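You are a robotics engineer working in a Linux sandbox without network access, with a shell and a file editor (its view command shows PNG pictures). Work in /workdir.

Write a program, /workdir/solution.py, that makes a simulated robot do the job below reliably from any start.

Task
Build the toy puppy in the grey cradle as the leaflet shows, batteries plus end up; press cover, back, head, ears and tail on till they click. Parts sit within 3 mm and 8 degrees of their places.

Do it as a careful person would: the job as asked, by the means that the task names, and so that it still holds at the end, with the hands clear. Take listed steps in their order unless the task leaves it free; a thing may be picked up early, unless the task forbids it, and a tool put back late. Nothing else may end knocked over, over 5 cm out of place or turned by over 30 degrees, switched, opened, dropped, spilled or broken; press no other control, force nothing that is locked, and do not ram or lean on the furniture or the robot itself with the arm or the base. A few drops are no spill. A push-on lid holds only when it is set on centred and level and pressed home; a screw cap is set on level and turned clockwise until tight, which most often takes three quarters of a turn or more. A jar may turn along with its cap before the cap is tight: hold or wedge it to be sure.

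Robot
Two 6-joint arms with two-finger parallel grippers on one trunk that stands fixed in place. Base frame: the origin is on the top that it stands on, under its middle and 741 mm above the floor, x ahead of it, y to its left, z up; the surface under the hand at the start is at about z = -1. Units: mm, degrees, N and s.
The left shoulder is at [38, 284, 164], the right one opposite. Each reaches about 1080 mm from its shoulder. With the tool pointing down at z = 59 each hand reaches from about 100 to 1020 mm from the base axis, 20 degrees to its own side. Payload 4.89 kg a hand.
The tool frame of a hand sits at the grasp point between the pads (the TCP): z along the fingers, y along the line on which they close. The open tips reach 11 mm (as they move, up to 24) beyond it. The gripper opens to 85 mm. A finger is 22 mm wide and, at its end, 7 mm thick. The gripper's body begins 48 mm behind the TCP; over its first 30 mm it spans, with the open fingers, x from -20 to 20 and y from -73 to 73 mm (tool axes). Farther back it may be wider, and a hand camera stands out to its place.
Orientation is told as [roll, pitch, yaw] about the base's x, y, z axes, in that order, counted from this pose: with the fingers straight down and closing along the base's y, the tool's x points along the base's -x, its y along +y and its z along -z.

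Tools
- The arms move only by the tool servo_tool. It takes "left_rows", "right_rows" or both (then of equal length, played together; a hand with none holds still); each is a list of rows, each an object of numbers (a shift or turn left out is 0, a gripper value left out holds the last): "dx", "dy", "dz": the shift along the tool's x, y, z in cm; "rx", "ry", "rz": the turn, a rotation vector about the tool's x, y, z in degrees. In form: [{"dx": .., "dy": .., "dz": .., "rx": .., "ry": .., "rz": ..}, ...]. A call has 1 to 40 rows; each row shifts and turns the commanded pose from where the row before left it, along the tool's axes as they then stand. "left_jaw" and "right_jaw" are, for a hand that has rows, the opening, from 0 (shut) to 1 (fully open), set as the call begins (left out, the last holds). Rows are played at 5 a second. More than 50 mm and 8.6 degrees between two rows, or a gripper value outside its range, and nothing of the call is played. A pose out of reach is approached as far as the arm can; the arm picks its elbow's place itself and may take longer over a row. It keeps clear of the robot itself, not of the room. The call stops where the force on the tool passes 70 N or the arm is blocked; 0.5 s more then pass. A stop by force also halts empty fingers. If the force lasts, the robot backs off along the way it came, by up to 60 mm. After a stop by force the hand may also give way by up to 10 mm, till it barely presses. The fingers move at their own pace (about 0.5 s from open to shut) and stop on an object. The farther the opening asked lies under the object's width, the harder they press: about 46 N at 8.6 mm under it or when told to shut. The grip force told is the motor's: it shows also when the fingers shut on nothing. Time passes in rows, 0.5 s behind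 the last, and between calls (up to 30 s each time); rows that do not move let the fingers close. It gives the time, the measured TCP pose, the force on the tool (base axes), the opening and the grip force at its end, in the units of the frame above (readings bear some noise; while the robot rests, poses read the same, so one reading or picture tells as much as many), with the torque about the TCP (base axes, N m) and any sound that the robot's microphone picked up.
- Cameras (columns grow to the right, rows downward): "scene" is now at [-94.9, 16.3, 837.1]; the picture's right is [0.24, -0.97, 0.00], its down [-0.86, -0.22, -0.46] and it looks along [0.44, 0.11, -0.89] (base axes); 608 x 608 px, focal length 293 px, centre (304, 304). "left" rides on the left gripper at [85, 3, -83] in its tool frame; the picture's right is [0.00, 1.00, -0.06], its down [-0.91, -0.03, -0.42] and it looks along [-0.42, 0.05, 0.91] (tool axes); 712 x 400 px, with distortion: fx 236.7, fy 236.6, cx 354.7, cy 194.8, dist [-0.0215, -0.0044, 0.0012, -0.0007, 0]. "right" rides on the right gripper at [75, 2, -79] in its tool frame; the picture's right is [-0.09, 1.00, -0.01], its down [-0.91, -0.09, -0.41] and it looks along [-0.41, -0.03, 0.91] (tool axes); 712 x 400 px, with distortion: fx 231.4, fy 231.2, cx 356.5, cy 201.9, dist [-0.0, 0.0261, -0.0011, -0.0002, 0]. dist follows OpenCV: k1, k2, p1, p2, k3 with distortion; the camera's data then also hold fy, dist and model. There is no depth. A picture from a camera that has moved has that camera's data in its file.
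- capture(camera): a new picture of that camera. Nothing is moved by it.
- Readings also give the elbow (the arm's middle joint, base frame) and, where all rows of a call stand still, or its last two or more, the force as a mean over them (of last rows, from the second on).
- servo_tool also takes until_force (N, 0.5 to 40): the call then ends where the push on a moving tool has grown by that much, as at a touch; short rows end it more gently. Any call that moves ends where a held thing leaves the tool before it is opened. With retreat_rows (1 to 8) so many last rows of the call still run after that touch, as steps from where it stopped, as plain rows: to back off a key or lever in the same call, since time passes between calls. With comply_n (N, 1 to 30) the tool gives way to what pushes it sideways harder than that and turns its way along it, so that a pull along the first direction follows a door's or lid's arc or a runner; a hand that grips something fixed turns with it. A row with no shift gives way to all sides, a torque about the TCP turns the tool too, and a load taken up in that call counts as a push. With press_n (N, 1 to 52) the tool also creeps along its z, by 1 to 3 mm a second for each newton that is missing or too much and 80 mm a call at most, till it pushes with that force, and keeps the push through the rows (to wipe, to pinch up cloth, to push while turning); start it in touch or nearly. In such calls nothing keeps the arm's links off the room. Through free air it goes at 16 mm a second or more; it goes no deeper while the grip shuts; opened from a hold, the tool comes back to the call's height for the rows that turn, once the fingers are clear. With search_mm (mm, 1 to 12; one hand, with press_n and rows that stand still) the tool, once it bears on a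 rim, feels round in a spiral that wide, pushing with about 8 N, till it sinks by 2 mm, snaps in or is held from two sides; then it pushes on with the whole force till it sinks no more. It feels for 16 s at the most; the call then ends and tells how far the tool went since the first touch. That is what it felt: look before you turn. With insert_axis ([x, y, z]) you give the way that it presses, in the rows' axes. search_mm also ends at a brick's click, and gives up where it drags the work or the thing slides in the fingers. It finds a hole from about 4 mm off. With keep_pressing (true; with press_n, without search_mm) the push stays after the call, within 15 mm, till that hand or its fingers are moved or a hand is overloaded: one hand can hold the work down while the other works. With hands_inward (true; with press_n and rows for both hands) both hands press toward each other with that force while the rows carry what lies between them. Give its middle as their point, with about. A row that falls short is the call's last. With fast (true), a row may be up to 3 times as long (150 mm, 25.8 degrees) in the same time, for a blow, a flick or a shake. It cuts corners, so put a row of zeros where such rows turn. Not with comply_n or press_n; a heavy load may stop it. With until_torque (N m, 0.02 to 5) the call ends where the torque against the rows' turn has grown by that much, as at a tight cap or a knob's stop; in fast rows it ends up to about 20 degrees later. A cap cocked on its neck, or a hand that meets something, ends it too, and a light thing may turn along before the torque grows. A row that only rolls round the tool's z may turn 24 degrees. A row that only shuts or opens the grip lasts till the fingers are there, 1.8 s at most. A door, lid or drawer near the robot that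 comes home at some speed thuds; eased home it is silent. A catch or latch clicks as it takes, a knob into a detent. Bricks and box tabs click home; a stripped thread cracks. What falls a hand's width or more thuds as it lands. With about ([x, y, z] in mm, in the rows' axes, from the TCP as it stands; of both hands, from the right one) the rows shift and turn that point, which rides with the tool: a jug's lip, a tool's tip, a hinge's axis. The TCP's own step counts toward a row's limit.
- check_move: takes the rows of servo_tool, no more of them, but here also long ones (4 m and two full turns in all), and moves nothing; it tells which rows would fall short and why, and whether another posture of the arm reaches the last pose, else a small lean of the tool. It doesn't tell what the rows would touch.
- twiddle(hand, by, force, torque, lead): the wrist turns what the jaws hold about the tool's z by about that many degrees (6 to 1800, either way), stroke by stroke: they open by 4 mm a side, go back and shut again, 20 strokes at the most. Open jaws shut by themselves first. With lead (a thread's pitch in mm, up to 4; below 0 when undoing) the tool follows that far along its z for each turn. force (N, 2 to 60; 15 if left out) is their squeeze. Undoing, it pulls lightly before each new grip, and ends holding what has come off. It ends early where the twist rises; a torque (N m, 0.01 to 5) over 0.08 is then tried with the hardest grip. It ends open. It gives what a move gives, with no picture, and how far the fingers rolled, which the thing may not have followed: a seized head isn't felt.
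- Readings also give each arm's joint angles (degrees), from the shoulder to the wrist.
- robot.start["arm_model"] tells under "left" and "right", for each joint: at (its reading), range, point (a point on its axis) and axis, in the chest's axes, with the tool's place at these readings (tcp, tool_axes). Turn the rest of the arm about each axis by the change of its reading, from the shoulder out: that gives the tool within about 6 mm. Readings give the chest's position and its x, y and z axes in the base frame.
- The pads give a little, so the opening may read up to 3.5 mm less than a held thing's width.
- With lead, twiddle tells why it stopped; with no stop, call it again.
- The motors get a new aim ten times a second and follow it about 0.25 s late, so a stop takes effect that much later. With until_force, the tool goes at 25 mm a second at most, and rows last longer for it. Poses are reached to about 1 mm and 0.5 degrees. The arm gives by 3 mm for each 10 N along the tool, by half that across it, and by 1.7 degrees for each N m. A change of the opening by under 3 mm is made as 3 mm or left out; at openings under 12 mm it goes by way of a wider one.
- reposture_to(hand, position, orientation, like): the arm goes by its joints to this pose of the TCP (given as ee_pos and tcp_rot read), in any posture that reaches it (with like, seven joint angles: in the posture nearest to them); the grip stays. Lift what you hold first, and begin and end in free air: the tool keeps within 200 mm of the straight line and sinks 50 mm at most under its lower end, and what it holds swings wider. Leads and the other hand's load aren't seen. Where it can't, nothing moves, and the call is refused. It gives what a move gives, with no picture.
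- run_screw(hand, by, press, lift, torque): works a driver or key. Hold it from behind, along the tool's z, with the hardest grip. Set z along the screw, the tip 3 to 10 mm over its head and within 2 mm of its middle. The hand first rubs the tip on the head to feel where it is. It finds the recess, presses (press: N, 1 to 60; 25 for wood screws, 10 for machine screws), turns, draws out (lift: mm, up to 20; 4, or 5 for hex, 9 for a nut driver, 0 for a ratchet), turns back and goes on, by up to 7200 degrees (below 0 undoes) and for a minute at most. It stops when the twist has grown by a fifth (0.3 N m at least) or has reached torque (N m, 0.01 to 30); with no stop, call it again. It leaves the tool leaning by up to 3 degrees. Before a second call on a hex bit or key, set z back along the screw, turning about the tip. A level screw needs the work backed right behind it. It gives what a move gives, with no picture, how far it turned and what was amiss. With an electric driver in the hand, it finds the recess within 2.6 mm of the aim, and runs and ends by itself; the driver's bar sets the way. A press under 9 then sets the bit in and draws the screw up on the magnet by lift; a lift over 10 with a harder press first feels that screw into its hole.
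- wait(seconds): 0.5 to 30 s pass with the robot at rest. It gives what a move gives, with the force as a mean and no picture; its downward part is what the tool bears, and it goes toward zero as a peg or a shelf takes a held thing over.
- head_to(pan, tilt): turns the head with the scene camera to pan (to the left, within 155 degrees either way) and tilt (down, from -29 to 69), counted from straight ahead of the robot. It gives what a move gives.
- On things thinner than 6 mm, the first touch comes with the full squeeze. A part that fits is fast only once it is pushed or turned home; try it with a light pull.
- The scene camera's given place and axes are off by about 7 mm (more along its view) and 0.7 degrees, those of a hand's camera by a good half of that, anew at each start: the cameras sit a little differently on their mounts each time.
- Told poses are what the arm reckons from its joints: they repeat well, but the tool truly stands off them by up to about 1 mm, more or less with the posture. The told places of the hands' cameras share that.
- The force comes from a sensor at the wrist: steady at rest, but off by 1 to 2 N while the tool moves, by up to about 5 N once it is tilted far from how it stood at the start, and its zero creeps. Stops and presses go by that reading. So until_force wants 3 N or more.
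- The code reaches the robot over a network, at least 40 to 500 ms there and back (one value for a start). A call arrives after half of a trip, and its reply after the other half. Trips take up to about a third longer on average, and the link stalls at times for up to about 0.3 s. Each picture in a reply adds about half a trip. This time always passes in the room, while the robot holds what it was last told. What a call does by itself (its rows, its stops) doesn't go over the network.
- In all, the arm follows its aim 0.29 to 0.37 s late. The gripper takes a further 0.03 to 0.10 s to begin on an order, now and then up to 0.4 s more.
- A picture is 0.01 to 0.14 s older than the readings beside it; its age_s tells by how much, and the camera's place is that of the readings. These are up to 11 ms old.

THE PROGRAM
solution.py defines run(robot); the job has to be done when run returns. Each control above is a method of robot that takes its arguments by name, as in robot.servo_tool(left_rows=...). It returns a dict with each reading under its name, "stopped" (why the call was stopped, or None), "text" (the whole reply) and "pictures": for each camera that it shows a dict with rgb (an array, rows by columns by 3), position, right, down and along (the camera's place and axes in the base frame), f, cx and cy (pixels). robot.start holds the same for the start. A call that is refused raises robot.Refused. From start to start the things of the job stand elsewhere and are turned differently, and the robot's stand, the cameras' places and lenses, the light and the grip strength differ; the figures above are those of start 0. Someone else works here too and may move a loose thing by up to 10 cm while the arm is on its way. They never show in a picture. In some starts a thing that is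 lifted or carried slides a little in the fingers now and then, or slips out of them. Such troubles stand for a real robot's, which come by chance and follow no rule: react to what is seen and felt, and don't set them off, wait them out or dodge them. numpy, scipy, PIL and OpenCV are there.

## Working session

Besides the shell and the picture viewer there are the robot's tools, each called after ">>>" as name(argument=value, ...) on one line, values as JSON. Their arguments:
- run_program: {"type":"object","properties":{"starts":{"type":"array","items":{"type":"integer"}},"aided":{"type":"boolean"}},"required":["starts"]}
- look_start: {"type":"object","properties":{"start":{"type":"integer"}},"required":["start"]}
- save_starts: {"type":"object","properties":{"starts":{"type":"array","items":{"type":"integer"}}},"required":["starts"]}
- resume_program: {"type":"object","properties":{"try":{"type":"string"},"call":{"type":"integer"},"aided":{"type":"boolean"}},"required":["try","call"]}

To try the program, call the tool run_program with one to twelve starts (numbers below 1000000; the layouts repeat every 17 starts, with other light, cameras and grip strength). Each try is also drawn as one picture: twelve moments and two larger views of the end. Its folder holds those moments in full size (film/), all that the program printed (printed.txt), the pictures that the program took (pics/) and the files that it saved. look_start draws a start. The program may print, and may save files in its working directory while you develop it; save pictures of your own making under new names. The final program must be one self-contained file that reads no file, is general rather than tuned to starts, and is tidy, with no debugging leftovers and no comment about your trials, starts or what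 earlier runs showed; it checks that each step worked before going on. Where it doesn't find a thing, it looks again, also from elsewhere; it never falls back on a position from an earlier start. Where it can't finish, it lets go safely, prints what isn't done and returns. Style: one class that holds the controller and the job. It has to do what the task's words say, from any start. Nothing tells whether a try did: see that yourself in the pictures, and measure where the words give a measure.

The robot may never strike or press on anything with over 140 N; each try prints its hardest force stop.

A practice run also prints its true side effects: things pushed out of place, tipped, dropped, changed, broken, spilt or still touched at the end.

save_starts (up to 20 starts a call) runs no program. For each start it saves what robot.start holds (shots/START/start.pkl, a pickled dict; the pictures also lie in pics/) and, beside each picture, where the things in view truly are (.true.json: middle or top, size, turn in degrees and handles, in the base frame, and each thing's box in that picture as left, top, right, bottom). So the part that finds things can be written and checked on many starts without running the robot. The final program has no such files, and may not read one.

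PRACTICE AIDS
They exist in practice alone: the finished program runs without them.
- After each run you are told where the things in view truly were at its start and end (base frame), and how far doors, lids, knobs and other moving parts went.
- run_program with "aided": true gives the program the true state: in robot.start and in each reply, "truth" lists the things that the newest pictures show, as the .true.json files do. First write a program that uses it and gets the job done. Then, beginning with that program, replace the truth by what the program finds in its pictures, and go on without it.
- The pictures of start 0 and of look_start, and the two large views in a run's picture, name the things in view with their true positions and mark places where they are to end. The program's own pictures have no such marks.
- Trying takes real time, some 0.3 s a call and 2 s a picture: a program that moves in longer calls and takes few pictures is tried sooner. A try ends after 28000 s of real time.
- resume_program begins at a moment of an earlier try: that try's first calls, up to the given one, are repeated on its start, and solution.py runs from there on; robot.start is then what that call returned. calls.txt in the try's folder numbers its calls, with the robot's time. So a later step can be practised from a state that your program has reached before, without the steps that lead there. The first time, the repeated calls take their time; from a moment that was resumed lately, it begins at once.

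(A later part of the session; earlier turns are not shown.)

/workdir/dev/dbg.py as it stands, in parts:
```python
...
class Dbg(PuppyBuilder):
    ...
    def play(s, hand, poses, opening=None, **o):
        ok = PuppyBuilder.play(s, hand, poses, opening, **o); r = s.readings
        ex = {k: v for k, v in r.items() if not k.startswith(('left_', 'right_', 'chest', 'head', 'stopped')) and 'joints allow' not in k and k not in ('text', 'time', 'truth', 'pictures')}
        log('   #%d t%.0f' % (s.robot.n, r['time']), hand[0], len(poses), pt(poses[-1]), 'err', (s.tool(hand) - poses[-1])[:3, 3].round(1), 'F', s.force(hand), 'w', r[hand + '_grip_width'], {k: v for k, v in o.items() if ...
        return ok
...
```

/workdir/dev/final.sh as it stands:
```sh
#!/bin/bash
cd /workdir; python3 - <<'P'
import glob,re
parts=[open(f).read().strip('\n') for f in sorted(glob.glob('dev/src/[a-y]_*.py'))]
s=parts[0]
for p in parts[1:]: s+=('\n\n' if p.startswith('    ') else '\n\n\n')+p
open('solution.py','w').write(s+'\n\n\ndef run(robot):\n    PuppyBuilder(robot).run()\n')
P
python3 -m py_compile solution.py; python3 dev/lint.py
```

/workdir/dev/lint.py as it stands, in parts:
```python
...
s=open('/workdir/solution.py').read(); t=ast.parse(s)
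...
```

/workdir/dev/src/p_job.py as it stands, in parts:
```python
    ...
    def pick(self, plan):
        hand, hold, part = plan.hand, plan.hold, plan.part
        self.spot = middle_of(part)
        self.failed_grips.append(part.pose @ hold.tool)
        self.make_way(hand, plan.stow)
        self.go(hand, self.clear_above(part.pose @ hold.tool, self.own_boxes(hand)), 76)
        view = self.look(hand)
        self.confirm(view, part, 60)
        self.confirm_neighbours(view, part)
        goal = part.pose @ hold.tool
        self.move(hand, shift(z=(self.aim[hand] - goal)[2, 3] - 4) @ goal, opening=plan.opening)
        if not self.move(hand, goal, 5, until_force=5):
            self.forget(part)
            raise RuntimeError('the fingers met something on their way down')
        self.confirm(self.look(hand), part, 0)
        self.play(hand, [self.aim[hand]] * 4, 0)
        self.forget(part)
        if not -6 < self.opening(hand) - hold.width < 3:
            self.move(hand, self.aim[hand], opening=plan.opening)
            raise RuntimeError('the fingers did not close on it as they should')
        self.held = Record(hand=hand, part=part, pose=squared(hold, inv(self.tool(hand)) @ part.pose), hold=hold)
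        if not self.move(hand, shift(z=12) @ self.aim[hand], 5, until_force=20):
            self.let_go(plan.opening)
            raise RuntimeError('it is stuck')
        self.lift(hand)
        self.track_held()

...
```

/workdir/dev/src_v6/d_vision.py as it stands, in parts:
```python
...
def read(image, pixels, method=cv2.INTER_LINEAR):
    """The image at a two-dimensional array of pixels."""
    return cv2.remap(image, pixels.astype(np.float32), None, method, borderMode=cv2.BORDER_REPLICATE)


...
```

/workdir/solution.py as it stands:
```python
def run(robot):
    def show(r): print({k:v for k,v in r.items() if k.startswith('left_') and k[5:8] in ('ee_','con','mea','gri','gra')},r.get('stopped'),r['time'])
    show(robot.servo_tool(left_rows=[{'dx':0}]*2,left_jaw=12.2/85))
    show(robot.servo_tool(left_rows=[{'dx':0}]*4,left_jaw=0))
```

```bash
cd /workdir && python3 - <<'P'
f='dev/src/p_job.py'; s=open(f).read()
old='''        self.play(hand, [self.aim[hand]] * 4, 0)
'''
new='''        self.play(hand, [self.aim[hand]] * 2, hold.width - 1)  # the pads meet it gently before they squeeze
        self.play(hand, [self.aim[hand]] * 4, 0)
'''
assert old in s; open(f,'w').write(s.replace(old,new))
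P
bash dev/final.sh; bash dev/mk.sh dev/x1.py; cat dev/x3.py
```

```text
unused globals ['run']
unused methods ['__init__']
unread attrs set()
long [] blank False
SETS=[('gearbox','cover','left leg','tail','head'),('battery','right leg','collar','ear'),('belly','battery','cover','back')]
class X(Dbg):
    drops=None; skipped=()
    def steps_left(s): return [q for q in Dbg.steps_left(s) if id(q) not in s.skipped]
    def go(s, hand, goal, opening=None):
        if s.held and s.held.part.kind in s.drops and (path:=s.route(hand,goal)):
            k=s.held.part.kind; s.drops.remove(k); n=max(1,int(len(path)*s.rng.uniform(.1,.8)))
            s.play(hand,path[:n]); h=s.held; s.held=None; s.play(hand,path[n:n+2],h.hold.width+8); s.move(hand,shift(z=15)@s.aim[hand]); s.held=h
            log('NOTE DROP',k,'#%d'%s.robot.n,s.tool(hand)[:3,3].round()); s.move(hand,s.aim[hand],opening=0)
        return Dbg.go(s,hand,goal,opening)
    def survey(s,*a,**k):
        before=list(s.loose); Dbg.survey(s,*a,**k)
        for p in s.loose:
            if not any(p is q for q in before): log('NOTE found',p.kind,middle_of(p).round(),'up',p.pose[2,:3].round(1),'m %.2f'%p.fit.match,'true',[(t['centre'],t['tilt']) for t in s.robot.last.get('truth') or [] if p.kind in t['name'] and norm(t['centre']-middle_of(p))<40])
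    def work_on(s,step):
        if not s.drops and not s.last_kind==step.name: raise KeyboardInterrupt
        s.last_kind=step.name; Dbg.work_on(s,step)
    def build(s):
        while True:
            try: return Dbg.build(s)
            except KeyboardInterrupt: s.steps_left=lambda:[]; return
            except (RuntimeError,LookupError) as e:
                q=s.steps_left()[0]; log('NOTE GIVE UP',q.name,e); print('GIVE UP',q.name,e)
                if q.name in('belly','back','head') or s.held: s.steps_left=lambda:[]; return
                s.skipped+=(id(q),); X.find_furniture=X.take_stock=lambda s:None
def run(robot):
    b=make(robot,cls=X); seed=int(abs(np.sum(robot.start['left_ee_pos'])*10+robot.start['pictures']['left']['f']*10)); b.rng=np.random.default_rng(seed)
    b.drops=list(SETS[seed%3]); log('NOTE SET',b.drops); b.run()
```

>>> run_program(starts=[3023,3024,3025,3026,3027,3028,3029,3030,3031,3032,3033,3034])

```text
start 3023: the program ran to its end; ended at 1124 s after 463 calls; force stops 0; side effects: none; picture: runs/054_start3023/film.png
truly, at the start (base frame, mm): belly shell middle [211.0, 245.0, 15.0], turned -83.0 degrees; tested gearbox middle [292.0, 225.0, 34.0], turned -158.0 degrees; green battery middle [399.0, -275.0, 20.0], turned 124.0 degrees; green battery middle [443.0, -298.0, 20.0], turned 9.0 degrees; left leg middle [261.0, -352.0, 33.0], turned -69.0 degrees; left leg middle [343.0, -289.0, 33.0], turned -132.0 degrees; right leg middle [297.0, -410.0, 33.0], turned 138.0 degrees; right leg middle [339.0, -368.0, 33.0], turned 178.0 degrees; red collar middle [474.0, -396.0, -1.0], turned 58.0 degrees; battery cover middle [445.0, -356.0, 4.0], turned -50.0 degrees; back shell middle [370.0, 278.0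, 37.0], turned 96.0 degrees; puppy head middle [284.0, 345.0, 21.0], turned 93.0 degrees; brown ear middle [308.0, -500.0, 9.0], turned 167.0 degrees; brown ear middle [357.0, -428.0, 9.0], turned 117.0 degrees; puppy tail middle [413.0, -427.0, 18.0], turned 92.0 degrees; puppy leaflet middle [641.0, -137.0, 116.0], turned -89.0 degrees
truly, at the end (base frame, mm): belly shell middle [310.0, -73.0, 60.0], turned -85.0 degrees; left leg middle [278.0, -126.0, 38.0], turned -84.0 degrees; left leg middle [269.0, -19.0, 38.0], turned -86.0 degrees; right leg middle [340.0, -14.0, 38.0], turned -85.0 degrees; right leg middle [349.0, -120.0, 38.0], turned -85.0 degrees; red collar middle [304.0, -18.0, 138.0], turned -168.0 degrees; back shell middle [310.0, -73.0, 113.0], turned -85.0 degrees; puppy head middle [304.0, -6.0, 170.0], turned -84.0 degrees; brown ear middle [319.0, -19.0, 205.0], turned -88.0 degrees; brown ear middle [293.0, -21.0, 205.0], turned -84.0 degrees; puppy tail middle [315.0, -138.0, 157.0], turned -86.0 degrees; limb tray middle [369.0, -376.0, -3.0], turned -63.0 degrees
The puppy is built.

start 3024: the program ran to its end; ended at 1113 s after 463 calls; force stops 0; side effects: none; picture: runs/054_start3024/film.png
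truly, at the start (base frame, mm): belly shell middle [226.0, -414.0, 19.0], turned 89.0 degrees; tested gearbox middle [300.0, -454.0, 38.0], turned 11.0 degrees; green battery middle [393.0, 280.0, 24.0], turned -43.0 degrees; green battery middle [365.0, 213.0, 24.0], turned 143.0 degrees; left leg middle [272.0, 280.0, 37.0], turned -179.0 degrees; left leg middle [280.0, 209.0, 37.0], turned 118.0 degrees; right leg middle [176.0, 190.0, 37.0], turned -135.0 degrees; red collar middle [374.0, 79.0, 3.0], turned -125.0 degrees; battery cover middle [360.0, 138.0, 8.0], turned 57.0 degrees; back shell middle [389.0, -386.0, 41.0], turned 81.0 degrees; puppy head middle [317.0, -309.0, 25.0], turned 158.0 degrees; puppy tail middle [301.0, 121.0, 22.0], turned -178.0 degrees; puppy leaflet middle [582.0, -182.0, 119.0], turned -84.0 degrees; body tray middle [308.0, -408.0, 1.0], turned -91.0 degrees
truly, at the end (base frame, mm): belly shell middle [287.0, -124.0, 63.0], turned -90.0 degrees; left leg middle [252.0, -68.0, 41.0], turned -90.0 degrees; left leg middle [252.0, -173.0, 41.0], turned -89.0 degrees; right leg middle [323.0, -172.0, 41.0], turned -89.0 degrees; right leg middle [322.0, -68.0, 41.0], turned -90.0 degrees; red collar middle [286.0, -69.0, 140.0], turned -135.0 degrees; back shell middle [287.0, -124.0, 115.0], turned -90.0 degrees; puppy head middle [287.0, -58.0, 171.0], turned -90.0 degrees; brown ear middle [301.0, -72.0, 205.0], turned -92.0 degrees; brown ear middle [275.0, -72.0, 206.0], turned 90.0 degrees; puppy tail middle [287.0, -188.0, 159.0], turned -90.0 degrees; body tray middle [308.0, -408.0, 1.0], turned -91.0 degrees
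The puppy is built.

start 3025: the program ran to its end; ended at 1272 s after 454 calls; force stops 0; side effects: none; picture: runs/054_start3025/film.png
truly, at the start (base frame, mm): belly shell middle [226.0, 416.0, 24.0], turned -79.0 degrees; tested gearbox middle [313.0, 373.0, 44.0], turned 12.0 degrees; green battery middle [322.0, -103.0, 29.0], turned 66.0 degrees; green battery middle [352.0, -120.0, 29.0], turned -57.0 degrees; left leg middle [174.0, -86.0, 43.0], turned 45.0 degrees; left leg middle [259.0, -83.0, 43.0], turned 84.0 degrees; right leg middle [162.0, -185.0, 43.0], turned 175.0 degrees; right leg middle [225.0, -177.0, 43.0], turned -129.0 degrees; red collar middle [345.0, -271.0, 7.0], turned 76.0 degrees; battery cover middle [355.0, -192.0, 13.0], turned -136.0 degrees; back shell middle [371.0, 480.0, 47.0], turned 106.0 degrees; puppy head middle [287.0, 507.0, 30.0], turned 115.0 degrees; brown ear middle [157.0, -263.0, 18.0], turned -12.0 degrees; brown ear middle [207.0, -223.0, 18.0], turned -80.0 degrees; puppy tail middle [271.0, -232.0, 27.0], turned 58.0 degrees; puppy leaflet middle [593.0, 49.0, 127.0], turned -81.0 degrees
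truly, at the end (base frame, mm): belly shell middle [291.0, 123.0, 71.0], turned -86.0 degrees; left leg middle [251.0, 180.0, 48.0], turned -87.0 degrees; left leg middle [258.0, 70.0, 48.0], turned -87.0 degrees; right leg middle [325.0, 184.0, 48.0], turned -86.0 degrees; right leg middle [331.0, 73.0, 48.0], turned -87.0 degrees; red collar middle [288.0, 182.0, 153.0], turned 29.0 degrees; back shell middle [291.0, 123.0, 126.0], turned -86.0 degrees; puppy head middle [287.0, 194.0, 186.0], turned -86.0 degrees; brown ear middle [302.0, 179.0, 222.0], turned -87.0 degrees; brown ear middle [275.0, 177.0, 223.0], turned -85.0 degrees; puppy tail middle [296.0, 56.0, 173.0], turned -85.0 degrees; body tray middle [304.0, 443.0, 4.0], turned -71.0 degrees
The puppy is built.

start 3026: the program ran to its end; ended at 1140 s after 476 calls; force stops 0; side effects: none; picture: runs/054_start3026/film.png
truly, at the start (base frame, mm): belly shell middle [232.0, 371.0, 23.0], turned -77.0 degrees; tested gearbox middle [334.0, 317.0, 41.0], turned 20.0 degrees; green battery middle [435.0, -95.0, 27.0], turned 139.0 degrees; green battery middle [464.0, -125.0, 27.0], turned -83.0 degrees; left leg middle [285.0, -132.0, 40.0], turned 111.0 degrees; left leg middle [295.0, -203.0, 40.0], turned 118.0 degrees; right leg middle [348.0, -90.0, 40.0], turned 12.0 degrees; right leg middle [363.0, -178.0, 40.0], turned -113.0 degrees; red collar middle [442.0, -252.0, 8.0], turned 98.0 degrees; battery cover middle [432.0, -200.0, 13.0], turned 13.0 degrees; back shell middle [394.0, 412.0, 44.0], turned 112.0 degrees; puppy head middle [289.0, 448.0, 28.0], turned -28.0 degrees; brown ear middle [286.0, -241.0, 18.0], turned -28.0 degrees; brown ear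 middle [331.0, -273.0, 18.0], turned -121.0 degrees; puppy tail middle [377.0, -268.0, 26.0], turned 137.0 degrees; puppy leaflet middle [636.0, 19.0, 127.0], turned -92.0 degrees
truly, at the end (base frame, mm): belly shell middle [304.0, 79.0, 66.0], turned -92.0 degrees; left leg middle [269.0, 33.0, 44.0], turned -91.0 degrees; left leg middle [272.0, 133.0, 44.0], turned -91.0 degrees; right leg middle [336.0, 31.0, 44.0], turned -91.0 degrees; right leg middle [339.0, 131.0, 44.0], turned -92.0 degrees; red collar middle [306.0, 132.0, 139.0], turned 105.0 degrees; back shell middle [304.0, 79.0, 115.0], turned -92.0 degrees; puppy head middle [306.0, 143.0, 169.0], turned -92.0 degrees; brown ear middle [318.0, 128.0, 202.0], turned -91.0 degrees; brown ear middle [293.0, 129.0, 202.0], turned 89.0 degrees; puppy tail middle [302.0, 18.0, 157.0], turned -92.0 degrees; body tray middle [319.0, 375.0, 6.0], turned -70.0 degrees
back: it is no longer where it was; trying again
back: it is no longer where it was; trying again
The puppy is built.

start 3027: the program ran to its end; ended at 1070 s after 461 calls; force stops 0; side effects: none; picture: runs/054_start3027/film.png
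truly, at the start (base frame, mm): belly shell middle [315.0, 422.0, 18.0], turned 58.0 degrees; tested gearbox middle [356.0, 340.0, 38.0], turned 169.0 degrees; green battery middle [359.0, -126.0, 23.0], turned 165.0 degrees; green battery middle [348.0, -184.0, 23.0], turned -156.0 degrees; left leg middle [308.0, -260.0, 37.0], turned -135.0 degrees; left leg middle [246.0, -320.0, 37.0], turned 14.0 degrees; right leg middle [266.0, -213.0, 37.0], turned -23.0 degrees; right leg middle [204.0, -251.0, 37.0], turned 124.0 degrees; red collar middle [469.0, -262.0, 1.0], turned 176.0 degrees; battery cover middle [387.0, -205.0, 6.0], turned -102.0 degrees; back shell middle [452.0, 329.0, 41.0], turned 54.0 degrees; puppy head middle [437.0, 431.0, 24.0], turned -153.0 degrees; brown ear middle [301.0, -392.0, 12.0], turned 79.0 degrees; brown ear middle [372.0, -342.0, 12.0], turned 33.0 degrees; puppy tail middle [380.0, -293.0, 21.0], turned -118.0 degrees; puppy leaflet middle [660.0, 32.0, 119.0], turned -101.0 degrees
truly, at the end (base frame, mm): belly shell middle [331.0, 65.0, 66.0], turned -96.0 degrees; left leg middle [301.0, 129.0, 42.0], turned -96.0 degrees; left leg middle [289.0, 17.0, 42.0], turned -96.0 degrees; right leg middle [363.0, 9.0, 42.0], turned -97.0 degrees; right leg middle [376.0, 121.0, 42.0], turned -97.0 degrees; back shell middle [331.0, 65.0, 122.0], turned -96.0 degrees; puppy head middle [340.0, 137.0, 182.0], turned -97.0 degrees; brown ear middle [352.0, 120.0, 219.0], turned 83.0 degrees; brown ear middle [324.0, 123.0, 219.0], turned -95.0 degrees; puppy tail middle [324.0, -3.0, 169.0], turned -97.0 degrees; body tray middle [384.0, 375.0, -2.0], turned -124.0 degrees
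The puppy is built.

start 3028: the program ran to its end; ended at 1156 s after 484 calls; force stops 0; side effects: none; picture: runs/054_start3028/film.png
truly, at the start (base frame, mm): belly shell middle [217.0, 340.0, 15.0], turned 90.0 degrees; tested gearbox middle [311.0, 245.0, 34.0], turned 3.0 degrees; green battery middle [444.0, -174.0, 19.0], turned 83.0 degrees; green battery middle [447.0, -212.0, 19.0], turned 99.0 degrees; left leg middle [234.0, -211.0, 33.0], turned 142.0 degrees; left leg middle [271.0, -279.0, 33.0], turned -2.0 degrees; right leg middle [319.0, -197.0, 33.0], turned -179.0 degrees; right leg middle [322.0, -281.0, 33.0], turned -168.0 degrees; red collar middle [429.0, -348.0, 0.0], turned -133.0 degrees; battery cover middle [440.0, -279.0, 5.0], turned -67.0 degrees; back shell middle [384.0, 331.0, 36.0], turned 79.0 degrees; puppy head middle [303.0, 408.0, 20.0], turned 115.0 degrees; brown ear middle [250.0, -349.0, 9.0], turned 20.0 degrees; brown ear middle [286.0, -347.0, 9.0], turned -91.0 degrees; puppy tail middle [380.0, -364.0, 18.0], turned -22.0 degrees; puppy leaflet middle [632.0, 5.0, 132.0], turned -79.0 degrees
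truly, at the end (base frame, mm): belly shell middle [322.0, 23.0, 58.0], turned -84.0 degrees; left leg middle [283.0, 74.0, 36.0], turned -84.0 degrees; left leg middle [292.0, -28.0, 36.0], turned -85.0 degrees; right leg middle [361.0, -21.0, 36.0], turned -86.0 degrees; red collar middle [317.0, 77.0, 133.0], turned -138.0 degrees; back shell middle [322.0, 23.0, 109.0], turned -85.0 degrees; puppy head middle [316.0, 88.0, 164.0], turned -85.0 degrees; brown ear middle [330.0, 75.0, 197.0], turned -85.0 degrees; brown ear middle [304.0, 73.0, 198.0], turned -83.0 degrees; puppy tail middle [327.0, -39.0, 152.0], turned -84.0 degrees; body tray middle [310.0, 324.0, -3.0], turned -91.0 degrees
The puppy is built.

start 3029: the program ran to its end; ended at 1113 s after 474 calls; force stops 0; side effects: none; picture: runs/054_start3029/film.png
truly, at the start (base frame, mm): belly shell middle [278.0, 450.0, 23.0], turned 82.0 degrees; tested gearbox middle [337.0, 362.0, 42.0], turned -19.0 degrees; green battery middle [387.0, -126.0, 28.0], turned -164.0 degrees; green battery middle [374.0, -167.0, 28.0], turned 42.0 degrees; left leg middle [302.0, -225.0, 41.0], turned -179.0 degrees; left leg middle [243.0, -231.0, 41.0], turned 42.0 degrees; right leg middle [298.0, -152.0, 41.0], turned 151.0 degrees; right leg middle [206.0, -171.0, 41.0], turned 49.0 degrees; red collar middle [407.0, -295.0, 8.0], turned 78.0 degrees; battery cover middle [394.0, -234.0, 13.0], turned 131.0 degrees; back shell middle [427.0, 384.0, 44.0], turned -103.0 degrees; puppy head middle [356.0, 466.0, 29.0], turned -66.0 degrees; brown ear middle [203.0, -305.0, 18.0], turned 72.0 degrees; brown ear middle [249.0, -282.0, 18.0], turned 135.0 degrees; puppy tail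 middle [319.0, -310.0, 26.0], turned 73.0 degrees; puppy leaflet middle [625.0, 33.0, 136.0], turned -100.0 degrees
truly, at the end (base frame, mm): belly shell middle [334.0, 110.0, 67.0], turned -92.0 degrees; left leg middle [301.0, 166.0, 45.0], turned -91.0 degrees; left leg middle [298.0, 63.0, 45.0], turned -92.0 degrees; right leg middle [367.0, 61.0, 45.0], turned -91.0 degrees; right leg middle [369.0, 164.0, 45.0], turned -92.0 degrees; red collar middle [335.0, 165.0, 143.0], turned 85.0 degrees; back shell middle [334.0, 110.0, 118.0], turned -92.0 degrees; puppy head middle [336.0, 176.0, 173.0], turned -91.0 degrees; brown ear middle [349.0, 161.0, 207.0], turned 89.0 degrees; brown ear middle [323.0, 162.0, 207.0], turned -91.0 degrees; puppy tail middle [332.0, 48.0, 161.0], turned -91.0 degrees; body tray middle [344.0, 413.0, 5.0], turned -109.0 degrees
cover: it is no longer where it was; trying again
The puppy is built.

start 3030: the program ran to its end; ended at 1200 s after 479 calls; force stops 0; side effects: none; picture: runs/054_start3030/film.png
truly, at the start (base frame, mm): belly shell middle [274.0, -425.0, 20.0], turned 89.0 degrees; tested gearbox middle [346.0, -484.0, 39.0], turned 3.0 degrees; green battery middle [295.0, 347.0, 25.0], turned 55.0 degrees; green battery middle [319.0, 300.0, 25.0], turned -136.0 degrees; left leg middle [189.0, 196.0, 38.0], turned 113.0 degrees; right leg middle [216.0, 293.0, 38.0], turned 92.0 degrees; right leg middle [246.0, 240.0, 38.0], turned 146.0 degrees; red collar middle [380.0, 163.0, 5.0], turned -148.0 degrees; battery cover middle [349.0, 220.0, 10.0], turned 69.0 degrees; back shell middle [429.0, -412.0, 42.0], turned -95.0 degrees; puppy head middle [357.0, -350.0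, 26.0], turned -105.0 degrees; brown ear middle [203.0, 107.0, 15.0], turned -22.0 degrees; brown ear middle [268.0, 140.0, 15.0], turned -125.0 degrees; puppy tail middle [309.0, 190.0, 23.0], turned -117.0 degrees; body tray middle [348.0, -426.0, 3.0], turned -89.0 degrees
truly, at the end (base frame, mm): belly shell middle [310.0, -84.0, 64.0], turned -85.0 degrees; left leg middle [281.0, -135.0, 42.0], turned -85.0 degrees; left leg middle [271.0, -34.0, 42.0], turned -83.0 degrees; right leg middle [349.0, -129.0, 42.0], turned -85.0 degrees; right leg middle [338.0, -27.0, 42.0], turned -85.0 degrees; back shell middle [310.0, -84.0, 114.0], turned -85.0 degrees; puppy head middle [304.0, -19.0, 169.0], turned -85.0 degrees; brown ear middle [318.0, -32.0, 203.0], turned -86.0 degrees; brown ear middle [293.0, -35.0, 203.0], turned -85.0 degrees; puppy tail middle [316.0, -146.0, 157.0], turned -85.0 degrees; body tray middle [348.0, -426.0, 3.0], turned -89.0 degrees
head: it is no longer where it was; trying again
The puppy is built.

start 3031: the program ran to its end; ended at 1115 s after 463 calls; force stops 0; side effects: none; picture: runs/054_start3031/film.png
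truly, at the start (base frame, mm): belly shell middle [229.0, 354.0, 20.0], turned 81.0 degrees; tested gearbox middle [303.0, 288.0, 39.0], turned 165.0 degrees; green battery middle [433.0, -120.0, 24.0], turned 35.0 degrees; green battery middle [437.0, -163.0, 24.0], turned 139.0 degrees; left leg middle [371.0, -181.0, 38.0], turned -134.0 degrees; left leg middle [282.0, -219.0, 38.0], turned 147.0 degrees; right leg middle [368.0, -121.0, 38.0], turned 9.0 degrees; right leg middle [297.0, -122.0, 38.0], turned -121.0 degrees; red collar middle [443.0, -301.0, 4.0], turned -118.0 degrees; battery cover middle [451.0, -215.0, 9.0], turned -11.0 degrees; back shell middle [384.0, 325.0, 42.0], turned -93.0 degrees; puppy head middle [315.0, 399.0, 25.0], turned 87.0 degrees; brown ear middle [288.0, -279.0, 14.0], turned -21.0 degrees; brown ear middle [353.0, -267.0, 14.0], turned -56.0 degrees; puppy tail middle [394.0, -263.0, 23.0], turned -83.0 degrees; puppy leaflet middle [620.0, 35.0, 118.0], turned -87.0 degrees
truly, at the end (base frame, mm): belly shell middle [273.0, 58.0, 66.0], turned -83.0 degrees; left leg middle [243.0, 3.0, 43.0], turned -83.0 degrees; left leg middle [230.0, 111.0, 43.0], turned -84.0 degrees; right leg middle [314.0, 12.0, 43.0], turned -83.0 degrees; right leg middle [301.0, 119.0, 43.0], turned -83.0 degrees; red collar middle [265.0, 114.0, 145.0], turned 159.0 degrees; back shell middle [273.0, 58.0, 119.0], turned -83.0 degrees; puppy head middle [265.0, 126.0, 177.0], turned -83.0 degrees; brown ear middle [280.0, 113.0, 212.0], turned 99.0 degrees; brown ear middle [253.0, 110.0, 213.0], turned 99.0 degrees; puppy tail middle [280.0, -7.0, 164.0], turned -85.0 degrees; body tray middle [307.0, 343.0, 1.0], turned -92.0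 degrees
The puppy is built.

start 3032: the program ran to its end; ended at 1235 s after 493 calls; force stops 0; side effects: none; picture: runs/054_start3032/film.png
truly, at the start (base frame, mm): belly shell middle [233.0, -436.0, 23.0], turned 108.0 degrees; tested gearbox middle [320.0, -467.0, 42.0], turned 10.0 degrees; green battery middle [304.0, 257.0, 28.0], turned -75.0 degrees; green battery middle [329.0, 212.0, 28.0], turned 153.0 degrees; left leg middle [149.0, 210.0, 41.0], turned 98.0 degrees; left leg middle [242.0, 171.0, 41.0], turned -25.0 degrees; right leg middle [219.0, 249.0, 41.0], turned -155.0 degrees; right leg middle [186.0, 113.0, 41.0], turned -59.0 degrees; red collar middle [391.0, 113.0, 7.0], turned -160.0 degrees; battery cover middle [367.0, 175.0, 12.0], turned 47.0 degrees; back shell middle [388.0, -412.0, 45.0], turned 95.0 degrees; puppy head middle [286.0, -335.0, 29.0], turned 161.0 degrees; brown ear middle [194.0, 38.0, 17.0], turned -137.0 degrees; brown ear middle [232.0, 64.0, 17.0], turned 154.0 degrees; puppy tail middle [300.0, 93.0, 26.0], turned 55.0 degrees; puppy leaflet middle [634.0, -121.0, 123.0], turned -90.0 degrees
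truly, at the end (base frame, mm): belly shell middle [309.0, -134.0, 68.0], turned -93.0 degrees; left leg middle [278.0, -75.0, 46.0], turned -94.0 degrees; left leg middle [271.0, -181.0, 46.0], turned -95.0 degrees; right leg middle [348.0, -80.0, 46.0], turned -94.0 degrees; right leg middle [342.0, -186.0, 46.0], turned -94.0 degrees; red collar middle [312.0, -78.0, 146.0], turned -13.0 degrees; back shell middle [309.0, -134.0, 121.0], turned -93.0 degrees; puppy head middle [313.0, -67.0, 178.0], turned -93.0 degrees; brown ear middle [326.0, -83.0, 212.0], turned -92.0 degrees; brown ear middle [299.0, -81.0, 212.0], turned -93.0 degrees; puppy tail middle [305.0, -199.0, 165.0], turned -93.0 degrees; body tray middle [303.0, -422.0, 5.0], turned -83.0 degrees; toy bed middle [300.0, 778.0, 19.0], turned -94.0 degrees
The puppy is built.

start 3033: the program ran to its end; ended at 1491 s after 544 calls; force stops 0; side effects: none; picture: runs/054_start3033/film.png
truly, at the start (base frame, mm): belly shell middle [115.0, -205.0, 20.0], turned 97.0 degrees; tested gearbox middle [218.0, -258.0, 40.0], turned 11.0 degrees; green battery middle [423.0, 536.0, 25.0], turned -116.0 degrees; green battery middle [433.0, 454.0, 25.0], turned 12.0 degrees; left leg middle [262.0, 515.0, 39.0], turned -28.0 degrees; left leg middle [235.0, 463.0, 39.0], turned 74.0 degrees; right leg middle [335.0, 520.0, 39.0], turned -51.0 degrees; right leg middle [342.0, 434.0, 39.0], turned 9.0 degrees; red collar middle [424.0, 335.0, 3.0], turned -149.0 degrees; battery cover middle [415.0, 410.0, 9.0], turned -136.0 degrees; back shell middle [322.0, -191.0, 43.0], turned 88.0 degrees; puppy head middle [210.0, -121.0, 26.0], turned -82.0 degrees; brown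 ear middle [255.0, 361.0, 14.0], turned -172.0 degrees; brown ear middle [300.0, 375.0, 14.0], turned -176.0 degrees; puppy tail middle [345.0, 366.0, 23.0], turned 164.0 degrees; puppy leaflet middle [625.0, 212.0, 125.0], turned -94.0 degrees
truly, at the end (base frame, mm): belly shell middle [291.0, 127.0, 67.0], turned -92.0 degrees; left leg middle [253.0, 76.0, 44.0], turned -92.0 degrees; left leg middle [256.0, 187.0, 44.0], turned -91.0 degrees; right leg middle [330.0, 185.0, 44.0], turned -92.0 degrees; right leg middle [327.0, 74.0, 44.0], turned -91.0 degrees; red collar middle [293.0, 185.0, 149.0], turned -139.0 degrees; back shell middle [291.0, 127.0, 122.0], turned -92.0 degrees; puppy head middle [294.0, 197.0, 182.0], turned -91.0 degrees; brown ear middle [307.0, 182.0, 218.0], turned -92.0 degrees; brown ear middle [279.0, 182.0, 218.0], turned -91.0 degrees; puppy tail middle [289.0, 59.0, 168.0], turned -93.0 degrees; limb tray middle [343.0, 433.0, 0.0], turned -93.0 degrees
gearbox: it is no longer where it was; trying again
gearbox: the fingers did not close on it as they should; trying again
The puppy is built.

start 3034: the program ran to its end; ended at 1095 s after 472 calls; force stops 0; side effects: none; picture: runs/054_start3034/film.png
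truly, at the start (base frame, mm): belly shell middle [249.0, -395.0, 21.0], turned 88.0 degrees; tested gearbox middle [337.0, -462.0, 41.0], turned -33.0 degrees; green battery middle [436.0, 298.0, 26.0], turned -48.0 degrees; green battery middle [397.0, 226.0, 26.0], turned -57.0 degrees; left leg middle [313.0, 254.0, 39.0], turned -9.0 degrees; left leg middle [351.0, 297.0, 39.0], turned 35.0 degrees; right leg middle [273.0, 286.0, 39.0], turned -112.0 degrees; right leg middle [305.0, 359.0, 39.0], turned -180.0 degrees; red collar middle [357.0, 106.0, 5.0], turned 68.0 degrees; battery cover middle [412.0, 181.0, 10.0], turned -102.0 degrees; back shell middle [421.0, -414.0, 43.0], turned 83.0 degrees; puppy head middle [331.0, -329.0, 27.0], turned 124.0 degrees; brown ear middle [201.0, 254.0, 15.0], turned -144.0 degrees; brown ear middle [263.0, 192.0, 15.0], turned 178.0 degrees; puppy tail middle [303.0, 159.0, 24.0], turned -75.0 degrees; puppy leaflet middle [614.0, -204.0, 124.0], turned -83.0 degrees
truly, at the end (base frame, mm): belly shell middle [326.0, -84.0, 66.0], turned -89.0 degrees; left leg middle [290.0, -133.0, 44.0], turned -89.0 degrees; left leg middle [288.0, -27.0, 44.0], turned -89.0 degrees; right leg middle [361.0, -132.0, 44.0], turned -89.0 degrees; right leg middle [359.0, -26.0, 44.0], turned -88.0 degrees; red collar middle [325.0, -28.0, 144.0], turned 139.0 degrees; back shell middle [326.0, -84.0, 119.0], turned -89.0 degrees; puppy head middle [325.0, -16.0, 176.0], turned -89.0 degrees; brown ear middle [339.0, -30.0, 211.0], turned -89.0 degrees; brown ear middle [312.0, -31.0, 211.0], turned 90.0 degrees; puppy tail middle [327.0, -148.0, 164.0], turned -89.0 degrees; body tray middle [337.0, -407.0, 3.0], turned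 -95.0 degrees
head: it is no longer where it was; trying again
The puppy is built.
```

```bash
cd /workdir && grep -l "leant\|blocked" runs/054_*/log.txt; ls runs | tail -15; cat dev/final.sh; wc -l dev/src/*
```

```text
051_start3017
052_start3015
053_start3015
054_start3023
054_start3024
054_start3025
054_start3026
054_start3027
054_start3028
054_start3029
054_start3030
054_start3031
054_start3032
054_start3033
054_start3034
#!/bin/bash
cd /workdir; python3 - <<'P'
import glob,re
parts=[open(f).read().strip('\n') for f in sorted(glob.glob('dev/src/[a-y]_*.py'))]
s=parts[0]
for p in parts[1:]: s+=('\n\n' if p.startswith('    ') else '\n\n\n')+p
open('solution.py','w').write(s+'\n\n\ndef run(robot):\n    PuppyBuilder(robot).run()\n')
P
python3 -m py_compile solution.py; python3 dev/lint.py
    81 dev/src/a_geometry.py
   232 dev/src/b_models.py
   153 dev/src/c_arm.py
   148 dev/src/d_vision.py
   129 dev/src/e_furniture.py
    80 dev/src/f_finding.py
   115 dev/src/g_parts.py
   341 dev/src/m_robot.py
   176 dev/src/n_seeing.py
   178 dev/src/o_planning.py
   333 dev/src/p_job.py
  1966 total
```

```bash
cd /workdir && python3 dev/sm.py runs/054_start3033 | grep -v " LINE \| TRACK " | cut -c1-220 | head -120
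```

```text
== runs/054_start3033
#67 gearbox TROUBLE #70 RuntimeError('it is no longer where it was')
#67 gearbox SURVEY [217. -258. 40.] ['gearbox']
#67 gearbox SURVEYED [] [('bac', 2.49), ('hea', 2.31)]
#79 gearbox TROUBLE #87 RuntimeError('the fingers did not close on it as they should')
#79 gearbox SURVEY [115. -260. 21.] ['gearbox']
#79 gearbox SURVEYED [] [('hea', 2.28)]
#95 gearbox SURVEY [405. -391. 52.] ['gearbox']
#95 gearbox SURVEYED [] []
#120 gearbox SURVEY [420. 0. 37.] ['gearbox']
#120 gearbox SURVEYED [] []
#177 battery #184 t582 l 2 [422.3 536.2 62.1] lean [0.2 -0.] yaw -0.2 err [0.1 0. 0.] F [-0.23 0.02 0.23] w 14.8 NOT stopped in row 2 (left hand): the held thing left the tool; the commanded pose is now the measured one
worst [0.9 1.6 1.7] co24 ba22 ta30 he21 ea16 ea16
```

```bash
cd /workdir && grep -n "" runs/054_start3033/log.txt | grep -v " LINE \| TRACK " | cut -c1-230 | sed -n 1,400p | awk -F'#' '1' | grep -E "#(6[5-9]|7[0-9]|8[0-9]|9[0-9]|10[0-9]|11[0-9]|12[0-9]) |SURVEY|TROUBLE" | head -110
```

```text
92:   #65 t194 r 1 [290.6 121.7 137.8] lean [12.  -0.6] yaw 87.8 err [ 0. -0.  0.] F [-0.27 -0.88 -0.6 ] w 76.0    
97:PLAN #67 t194 cpu39 gearbox [ 214.7 -258.5   -1.9] [  0.    0.  -78.7] right cost 1.1 [-1.7  2.3 69.6] lean [  0. -12.] yaw 0.0  w 42.4 open 60.4
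98:   #68 t202 l 28 [400. 560. 360.] lean [0. 0.] yaw 0.0 err [ 0.2  0.3 -0.2] F [-0.37 -0.18 -0.4 ] w 76.3    
99:   #69 t208 r 26 [ 216.7 -256.4  127.7] lean [-11.8  -2.3] yaw -78.7 err [ 1.5  0.1 -1. ] F [ 0.54 -0.05  0.33] w 76.0    
103:TROUBLE #70 RuntimeError('it is no longer where it was')
105:   #71 t213 r 17 [ 400. -560.  360.] lean [0. 0.] yaw 0.0 err [-0.5 -0.1 -0.5] F [-0.01 -0.56  0.64] w 76.0    
106:SURVEY [ 217. -258.   40.] ['gearbox']
107:   #72 t218 r 22 [ 264.5 -210.9  268.5] lean [-9.2  9.2] yaw -135.0 err [-0.   0.   0.1] F [ 0.51 -0.12  0.61] w 76.0    
109:   #74 t223 r 19 [ 268.2 -282.1  271.2] lean [ 6.3 13.6] yaw -25.0 err [ 0.6 -0.3  0.2] F [ 0.01 -0.87  0.32] w 76.0    
111:   #76 t226 r 9 [ 152.4 -241.   268.5] lean [ -3.4 -12.6] yaw -15.0 err [-0.2 -0.1  0.2] F [ 0.12 -0.55 -0.1 ] w 76.0    
113:   #78 t232 r 22 [ 245.5 -319.1  268.5] lean [11.8  5.5] yaw 115.0 err [-0.3  0.1 -0.3] F [-0.4  -0.91  0.09] w 76.0    
117:SURVEYED [] [('bac', 2.49), ('hea', 2.31)]
119:PLAN #79 t232 cpu81 gearbox [ 154.6 -247.1   15.2] [ 72.7 -52.7 -59.2] right cost 4.9 [ 3.2 11.8 39.8] lean [-80.9 -39.4] yaw 26.0  w 79.7 open 97.7
120:   #80 t269 r 30 [ 118.7 -261.7   90.5] lean [-25.4  -2.6] yaw -71.7 err [-0.4 -0.6  0.2] F [1.29 0.69 0.97] w 76.0    
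124:   #82 t271 r 1 [ 118.7 -261.9   86.7] lean [-25.4  -2.5] yaw -72.0 err [-0.3 -0.2 -0.1] F [0.6 0.3 0.8] w 84.8    
125:   #83 t274 r 12 [ 118.7 -261.9   30.5] lean [-25.4  -2.5] yaw -72.0 err [0.7 0.5 0.3] F [0.8 1.1 1.2] w 84.8 {'until_force': 5}   
128:   #85 t276 r 2 [ 119.4 -261.4   30.8] lean [-25.6  -2.3] yaw -72.1 err [0.  0.  0.3] F [0.92 0.57 1.77] w 82.8    
129:   #86 t278 r 4 [ 119.4 -261.4   31.1] lean [-25.1  -2.3] yaw -72.1 err [0.  0.1 0.2] F [0.75 0.74 1.68] w 82.8    
130:   #87 t280 r 1 [ 119.4 -261.3   31.3] lean [-25.2  -2.4] yaw -72.1 err [ 0.   0.  -0.1] F [0.83 0.59 1.28] w 85.1    
131:TROUBLE #87 RuntimeError('the fingers did not close on it as they should')
133:   #88 t282 r 3 [ 119.4 -261.3   51.2] lean [-25.2  -2.4] yaw -72.1 err [-0.3 -0.3 -0.9] F [ 0.7  0.2 -0.1] w 85.1    
134:   #89 t287 r 22 [ 400. -560.  360.] lean [0. 0.] yaw 0.0 err [-0.2  1.3  1.2] F [-0.11 -0.5   0.41] w 85.1    
135:SURVEY [ 115. -260.   21.] ['gearbox']
136:   #90 t293 r 23 [ 109.3 -192.8  268.5] lean [-13.   -1.1] yaw -85.0 err [0.9 0.7 0.1] F [ 0.16 -0.18  0.4 ] w 76.3    
138:   #92 t298 r 19 [ 166.2 -235.8  271.2] lean [-6.3 13.6] yaw 25.0 err [-0.6  0.3 -0.4] F [ 0.25 -0.45  0.9 ] w 76.3    
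140:   #94 t301 r 11 [  48.4 -253.8  268.5] lean [ -1.1 -13. ] yaw -5.0 err [-0.2 -0.2  0.4] F [ 0.24 -0.54 -0.03] w 76.3    
143:SURVEYED [] [('hea', 2.28)]
145:PLAN #95 t301 cpu104 gearbox [ 156.9 -247.5   16.3] [ 73.8 -54.8 -58.6] right cost 6.9 [17.2 11.5 39.8] lean [-63.1 -64.1] yaw -134.6  w 79.7 open 97.7
146:   #96 t329 r 21 [ 124.3 -275.2   89.9] lean [-43.9 -10.2] yaw 107.7 err [ 0.1  0.3 -0.7] F [1.28 0.96 0.79] w 76.3    
150:   #98 t331 r 1 [ 124.4 -275.8   85.2] lean [-44.  -10.1] yaw 107.6 err [ 0.1 -0.2  0.1] F [1.  0.4 1.7] w 85.1    
151:   #99 t334 r 12 [ 124.4 -275.8   29.9] lean [-44.  -10.1] yaw 107.6 err [ 0.4  0.4 -0.4] F [0.9 1.1 0.7] w 85.1 {'until_force': 5}   
154:   #101 t336 r 2 [ 124.8 -275.4   29.5] lean [-44.  -10.2] yaw 107.3 err [0.  0.2 0.2] F [0.77 0.98 1.17] w 81.2    
155:   #102 t338 r 4 [ 124.8 -275.2   29.7] lean [-43.9 -10.1] yaw 107.2 err [0.  0.  0.1] F [0.67 1.03 1.37] w 81.2    
156:   #103 t340 r 3 [ 124.8 -275.2   41.8] lean [-43.9 -10.2] yaw 107.3 err [0.2 0.  0.2] F [ 0.8  0.7 -0.5] w 81.2 {'until_force': 20}   
157:   #104 t342 r 8 [ 125.  -275.2  112. ] lean [-43.9 -10.2] yaw 107.3 err [-0.4 -0.4  0.1] F [ 1.3  1.  -0.6] w 81.2    
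160:   #106 t349 r 23 [ 402.2 -398.8   70.2] lean [ 38.6 -22.3] yaw 60.0 err [0.6 2.  0.3] F [-0.9 -2.2 -1.9] w 81.2    
163:   #108 t352 r 5 [ 402.2 -398.8   47.2] lean [ 38.6 -22.3] yaw 60.0 err [-0.1 -0.7 -0.1] F [-0.9 -2.4 -1.8] w 81.2 {'until_force': 5}   
164:   #109 t355 r 36 [ 402.1 -399.5   -5.5] lean [ 38.5 -22.5] yaw 59.9 err [ 0.3 -0.4 41. ] F [-0.5 -2.3 -0.6] w 81.2 {'until_force': 4} NOT stopped in row 11 (right hand): FORCE; the commanded pose now lies on the row's line, a
165:   #110 t356 r 1 [ 402.1 -399.5   35.5] lean [ 38.5 -22.5] yaw 59.9 err [ 0.3 -0.4 -0.1] F [-0.88 -2.14 -1.28] w 85.1    
166:   #111 t360 r 13 [ 402.4 -399.9  155.4] lean [ 38.5 -22.5] yaw 59.9 err [-0.5  0.6  0.3] F [-0.7 -2.1 -2.3] w 85.1    
167:   #112 t361 r 1 [ 401.9 -399.3  155.7] lean [ 38.4 -22.4] yaw 59.9 err [ 0.1  0.  -0.1] F [-0.67 -2.16 -2.03] w 76.3    
168:SURVEY [ 405. -391.   52.] ['gearbox']
169:   #113 t368 r 29 [ 428.1 -328.1  268.5] lean [-12.2   4.4] yaw -110.0 err [0.5 0.2 0.3] F [ 0.37 -0.22  0.67] w 76.3    
171:   #115 t373 r 19 [ 461.5 -391.1  271.2] lean [ 0. 15.] yaw 0.0 err [ 0.1 -0.5 -0.1] F [ 0.38 -0.15  1.05] w 76.3    
173:   #117 t376 r 9 [ 339.2 -402.7  268.5] lean [  2.3 -12.8] yaw 10.0 err [0.6 0.1 0.4] F [-0.08 -0.06 -0.2 ] w 76.3    
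175:   #119 t381 r 19 [ 438.7 -449.2  268.5] lean [11.3  6.5] yaw 120.0 err [-0.3  0.5  0.2] F [-0.48 -0.79  0.52] w 76.3    
178:SURVEYED [] []
180:PLAN #120 t381 cpu121 gearbox [ 433.3 -402.4   56.8] [-122.    28.7  104.2] left cost 34.2 [-12.4   2.3  68.5] lean [  0. -61.] yaw 0.0 stow w 42.4 open 60.4
181:   #121 t401 r 20 [ 400. -560.  360.] lean [0. 0.] yaw 0.0 err [-0.1  0.3  0.1] F [ 0.32 -0.13  0.2 ] w 76.3    
182:   #122 t408 r 30 [ -80. -270.  620.] lean [0. 0.] yaw 90.0 err [1.9 1.9 0. ] F [0.7 0.  0.9] w 76.3    
183:   #123 t416 l 32 [ 370.  -373.5  148.3] lean [-17. -34.] yaw 153.6 err [-1.1 -0.4  0.1] F [-0.1   0.01  0.21] w 76.3    
186:   #125 t418 l 1 [ 369.5 -373.7  144.4] lean [-16.9 -34. ] yaw 153.7 err [ 0.5 -0.  -0.3] F [-0.4  1.   0.4] w 60.5    
187:   #126 t422 l 18 [ 369.5 -373.7   58.3] lean [-16.9 -34. ] yaw 153.7 err [-0.2 -0.3  0.7] F [-0.7  0.7  0.4] w 60.5 {'until_force': 5}   
190:   #128 t424 l 2 [ 369.3 -374.    59. ] lean [-16.9 -34.4] yaw 153.6 err [ 0.   0.1 -0.1] F [-0.61  0.81  0.24] w 41.2    
191:   #129 t426 l 4 [ 369.3 -373.9   58.9] lean [-16.9 -34.4] yaw 153.6 err [-0.1 -0.1  0.1] F [-0.61  0.77  0.46] w 39.6    
206:SURVEY [420.   0.  37.] ['gearbox']
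217:SURVEYED [] []
```

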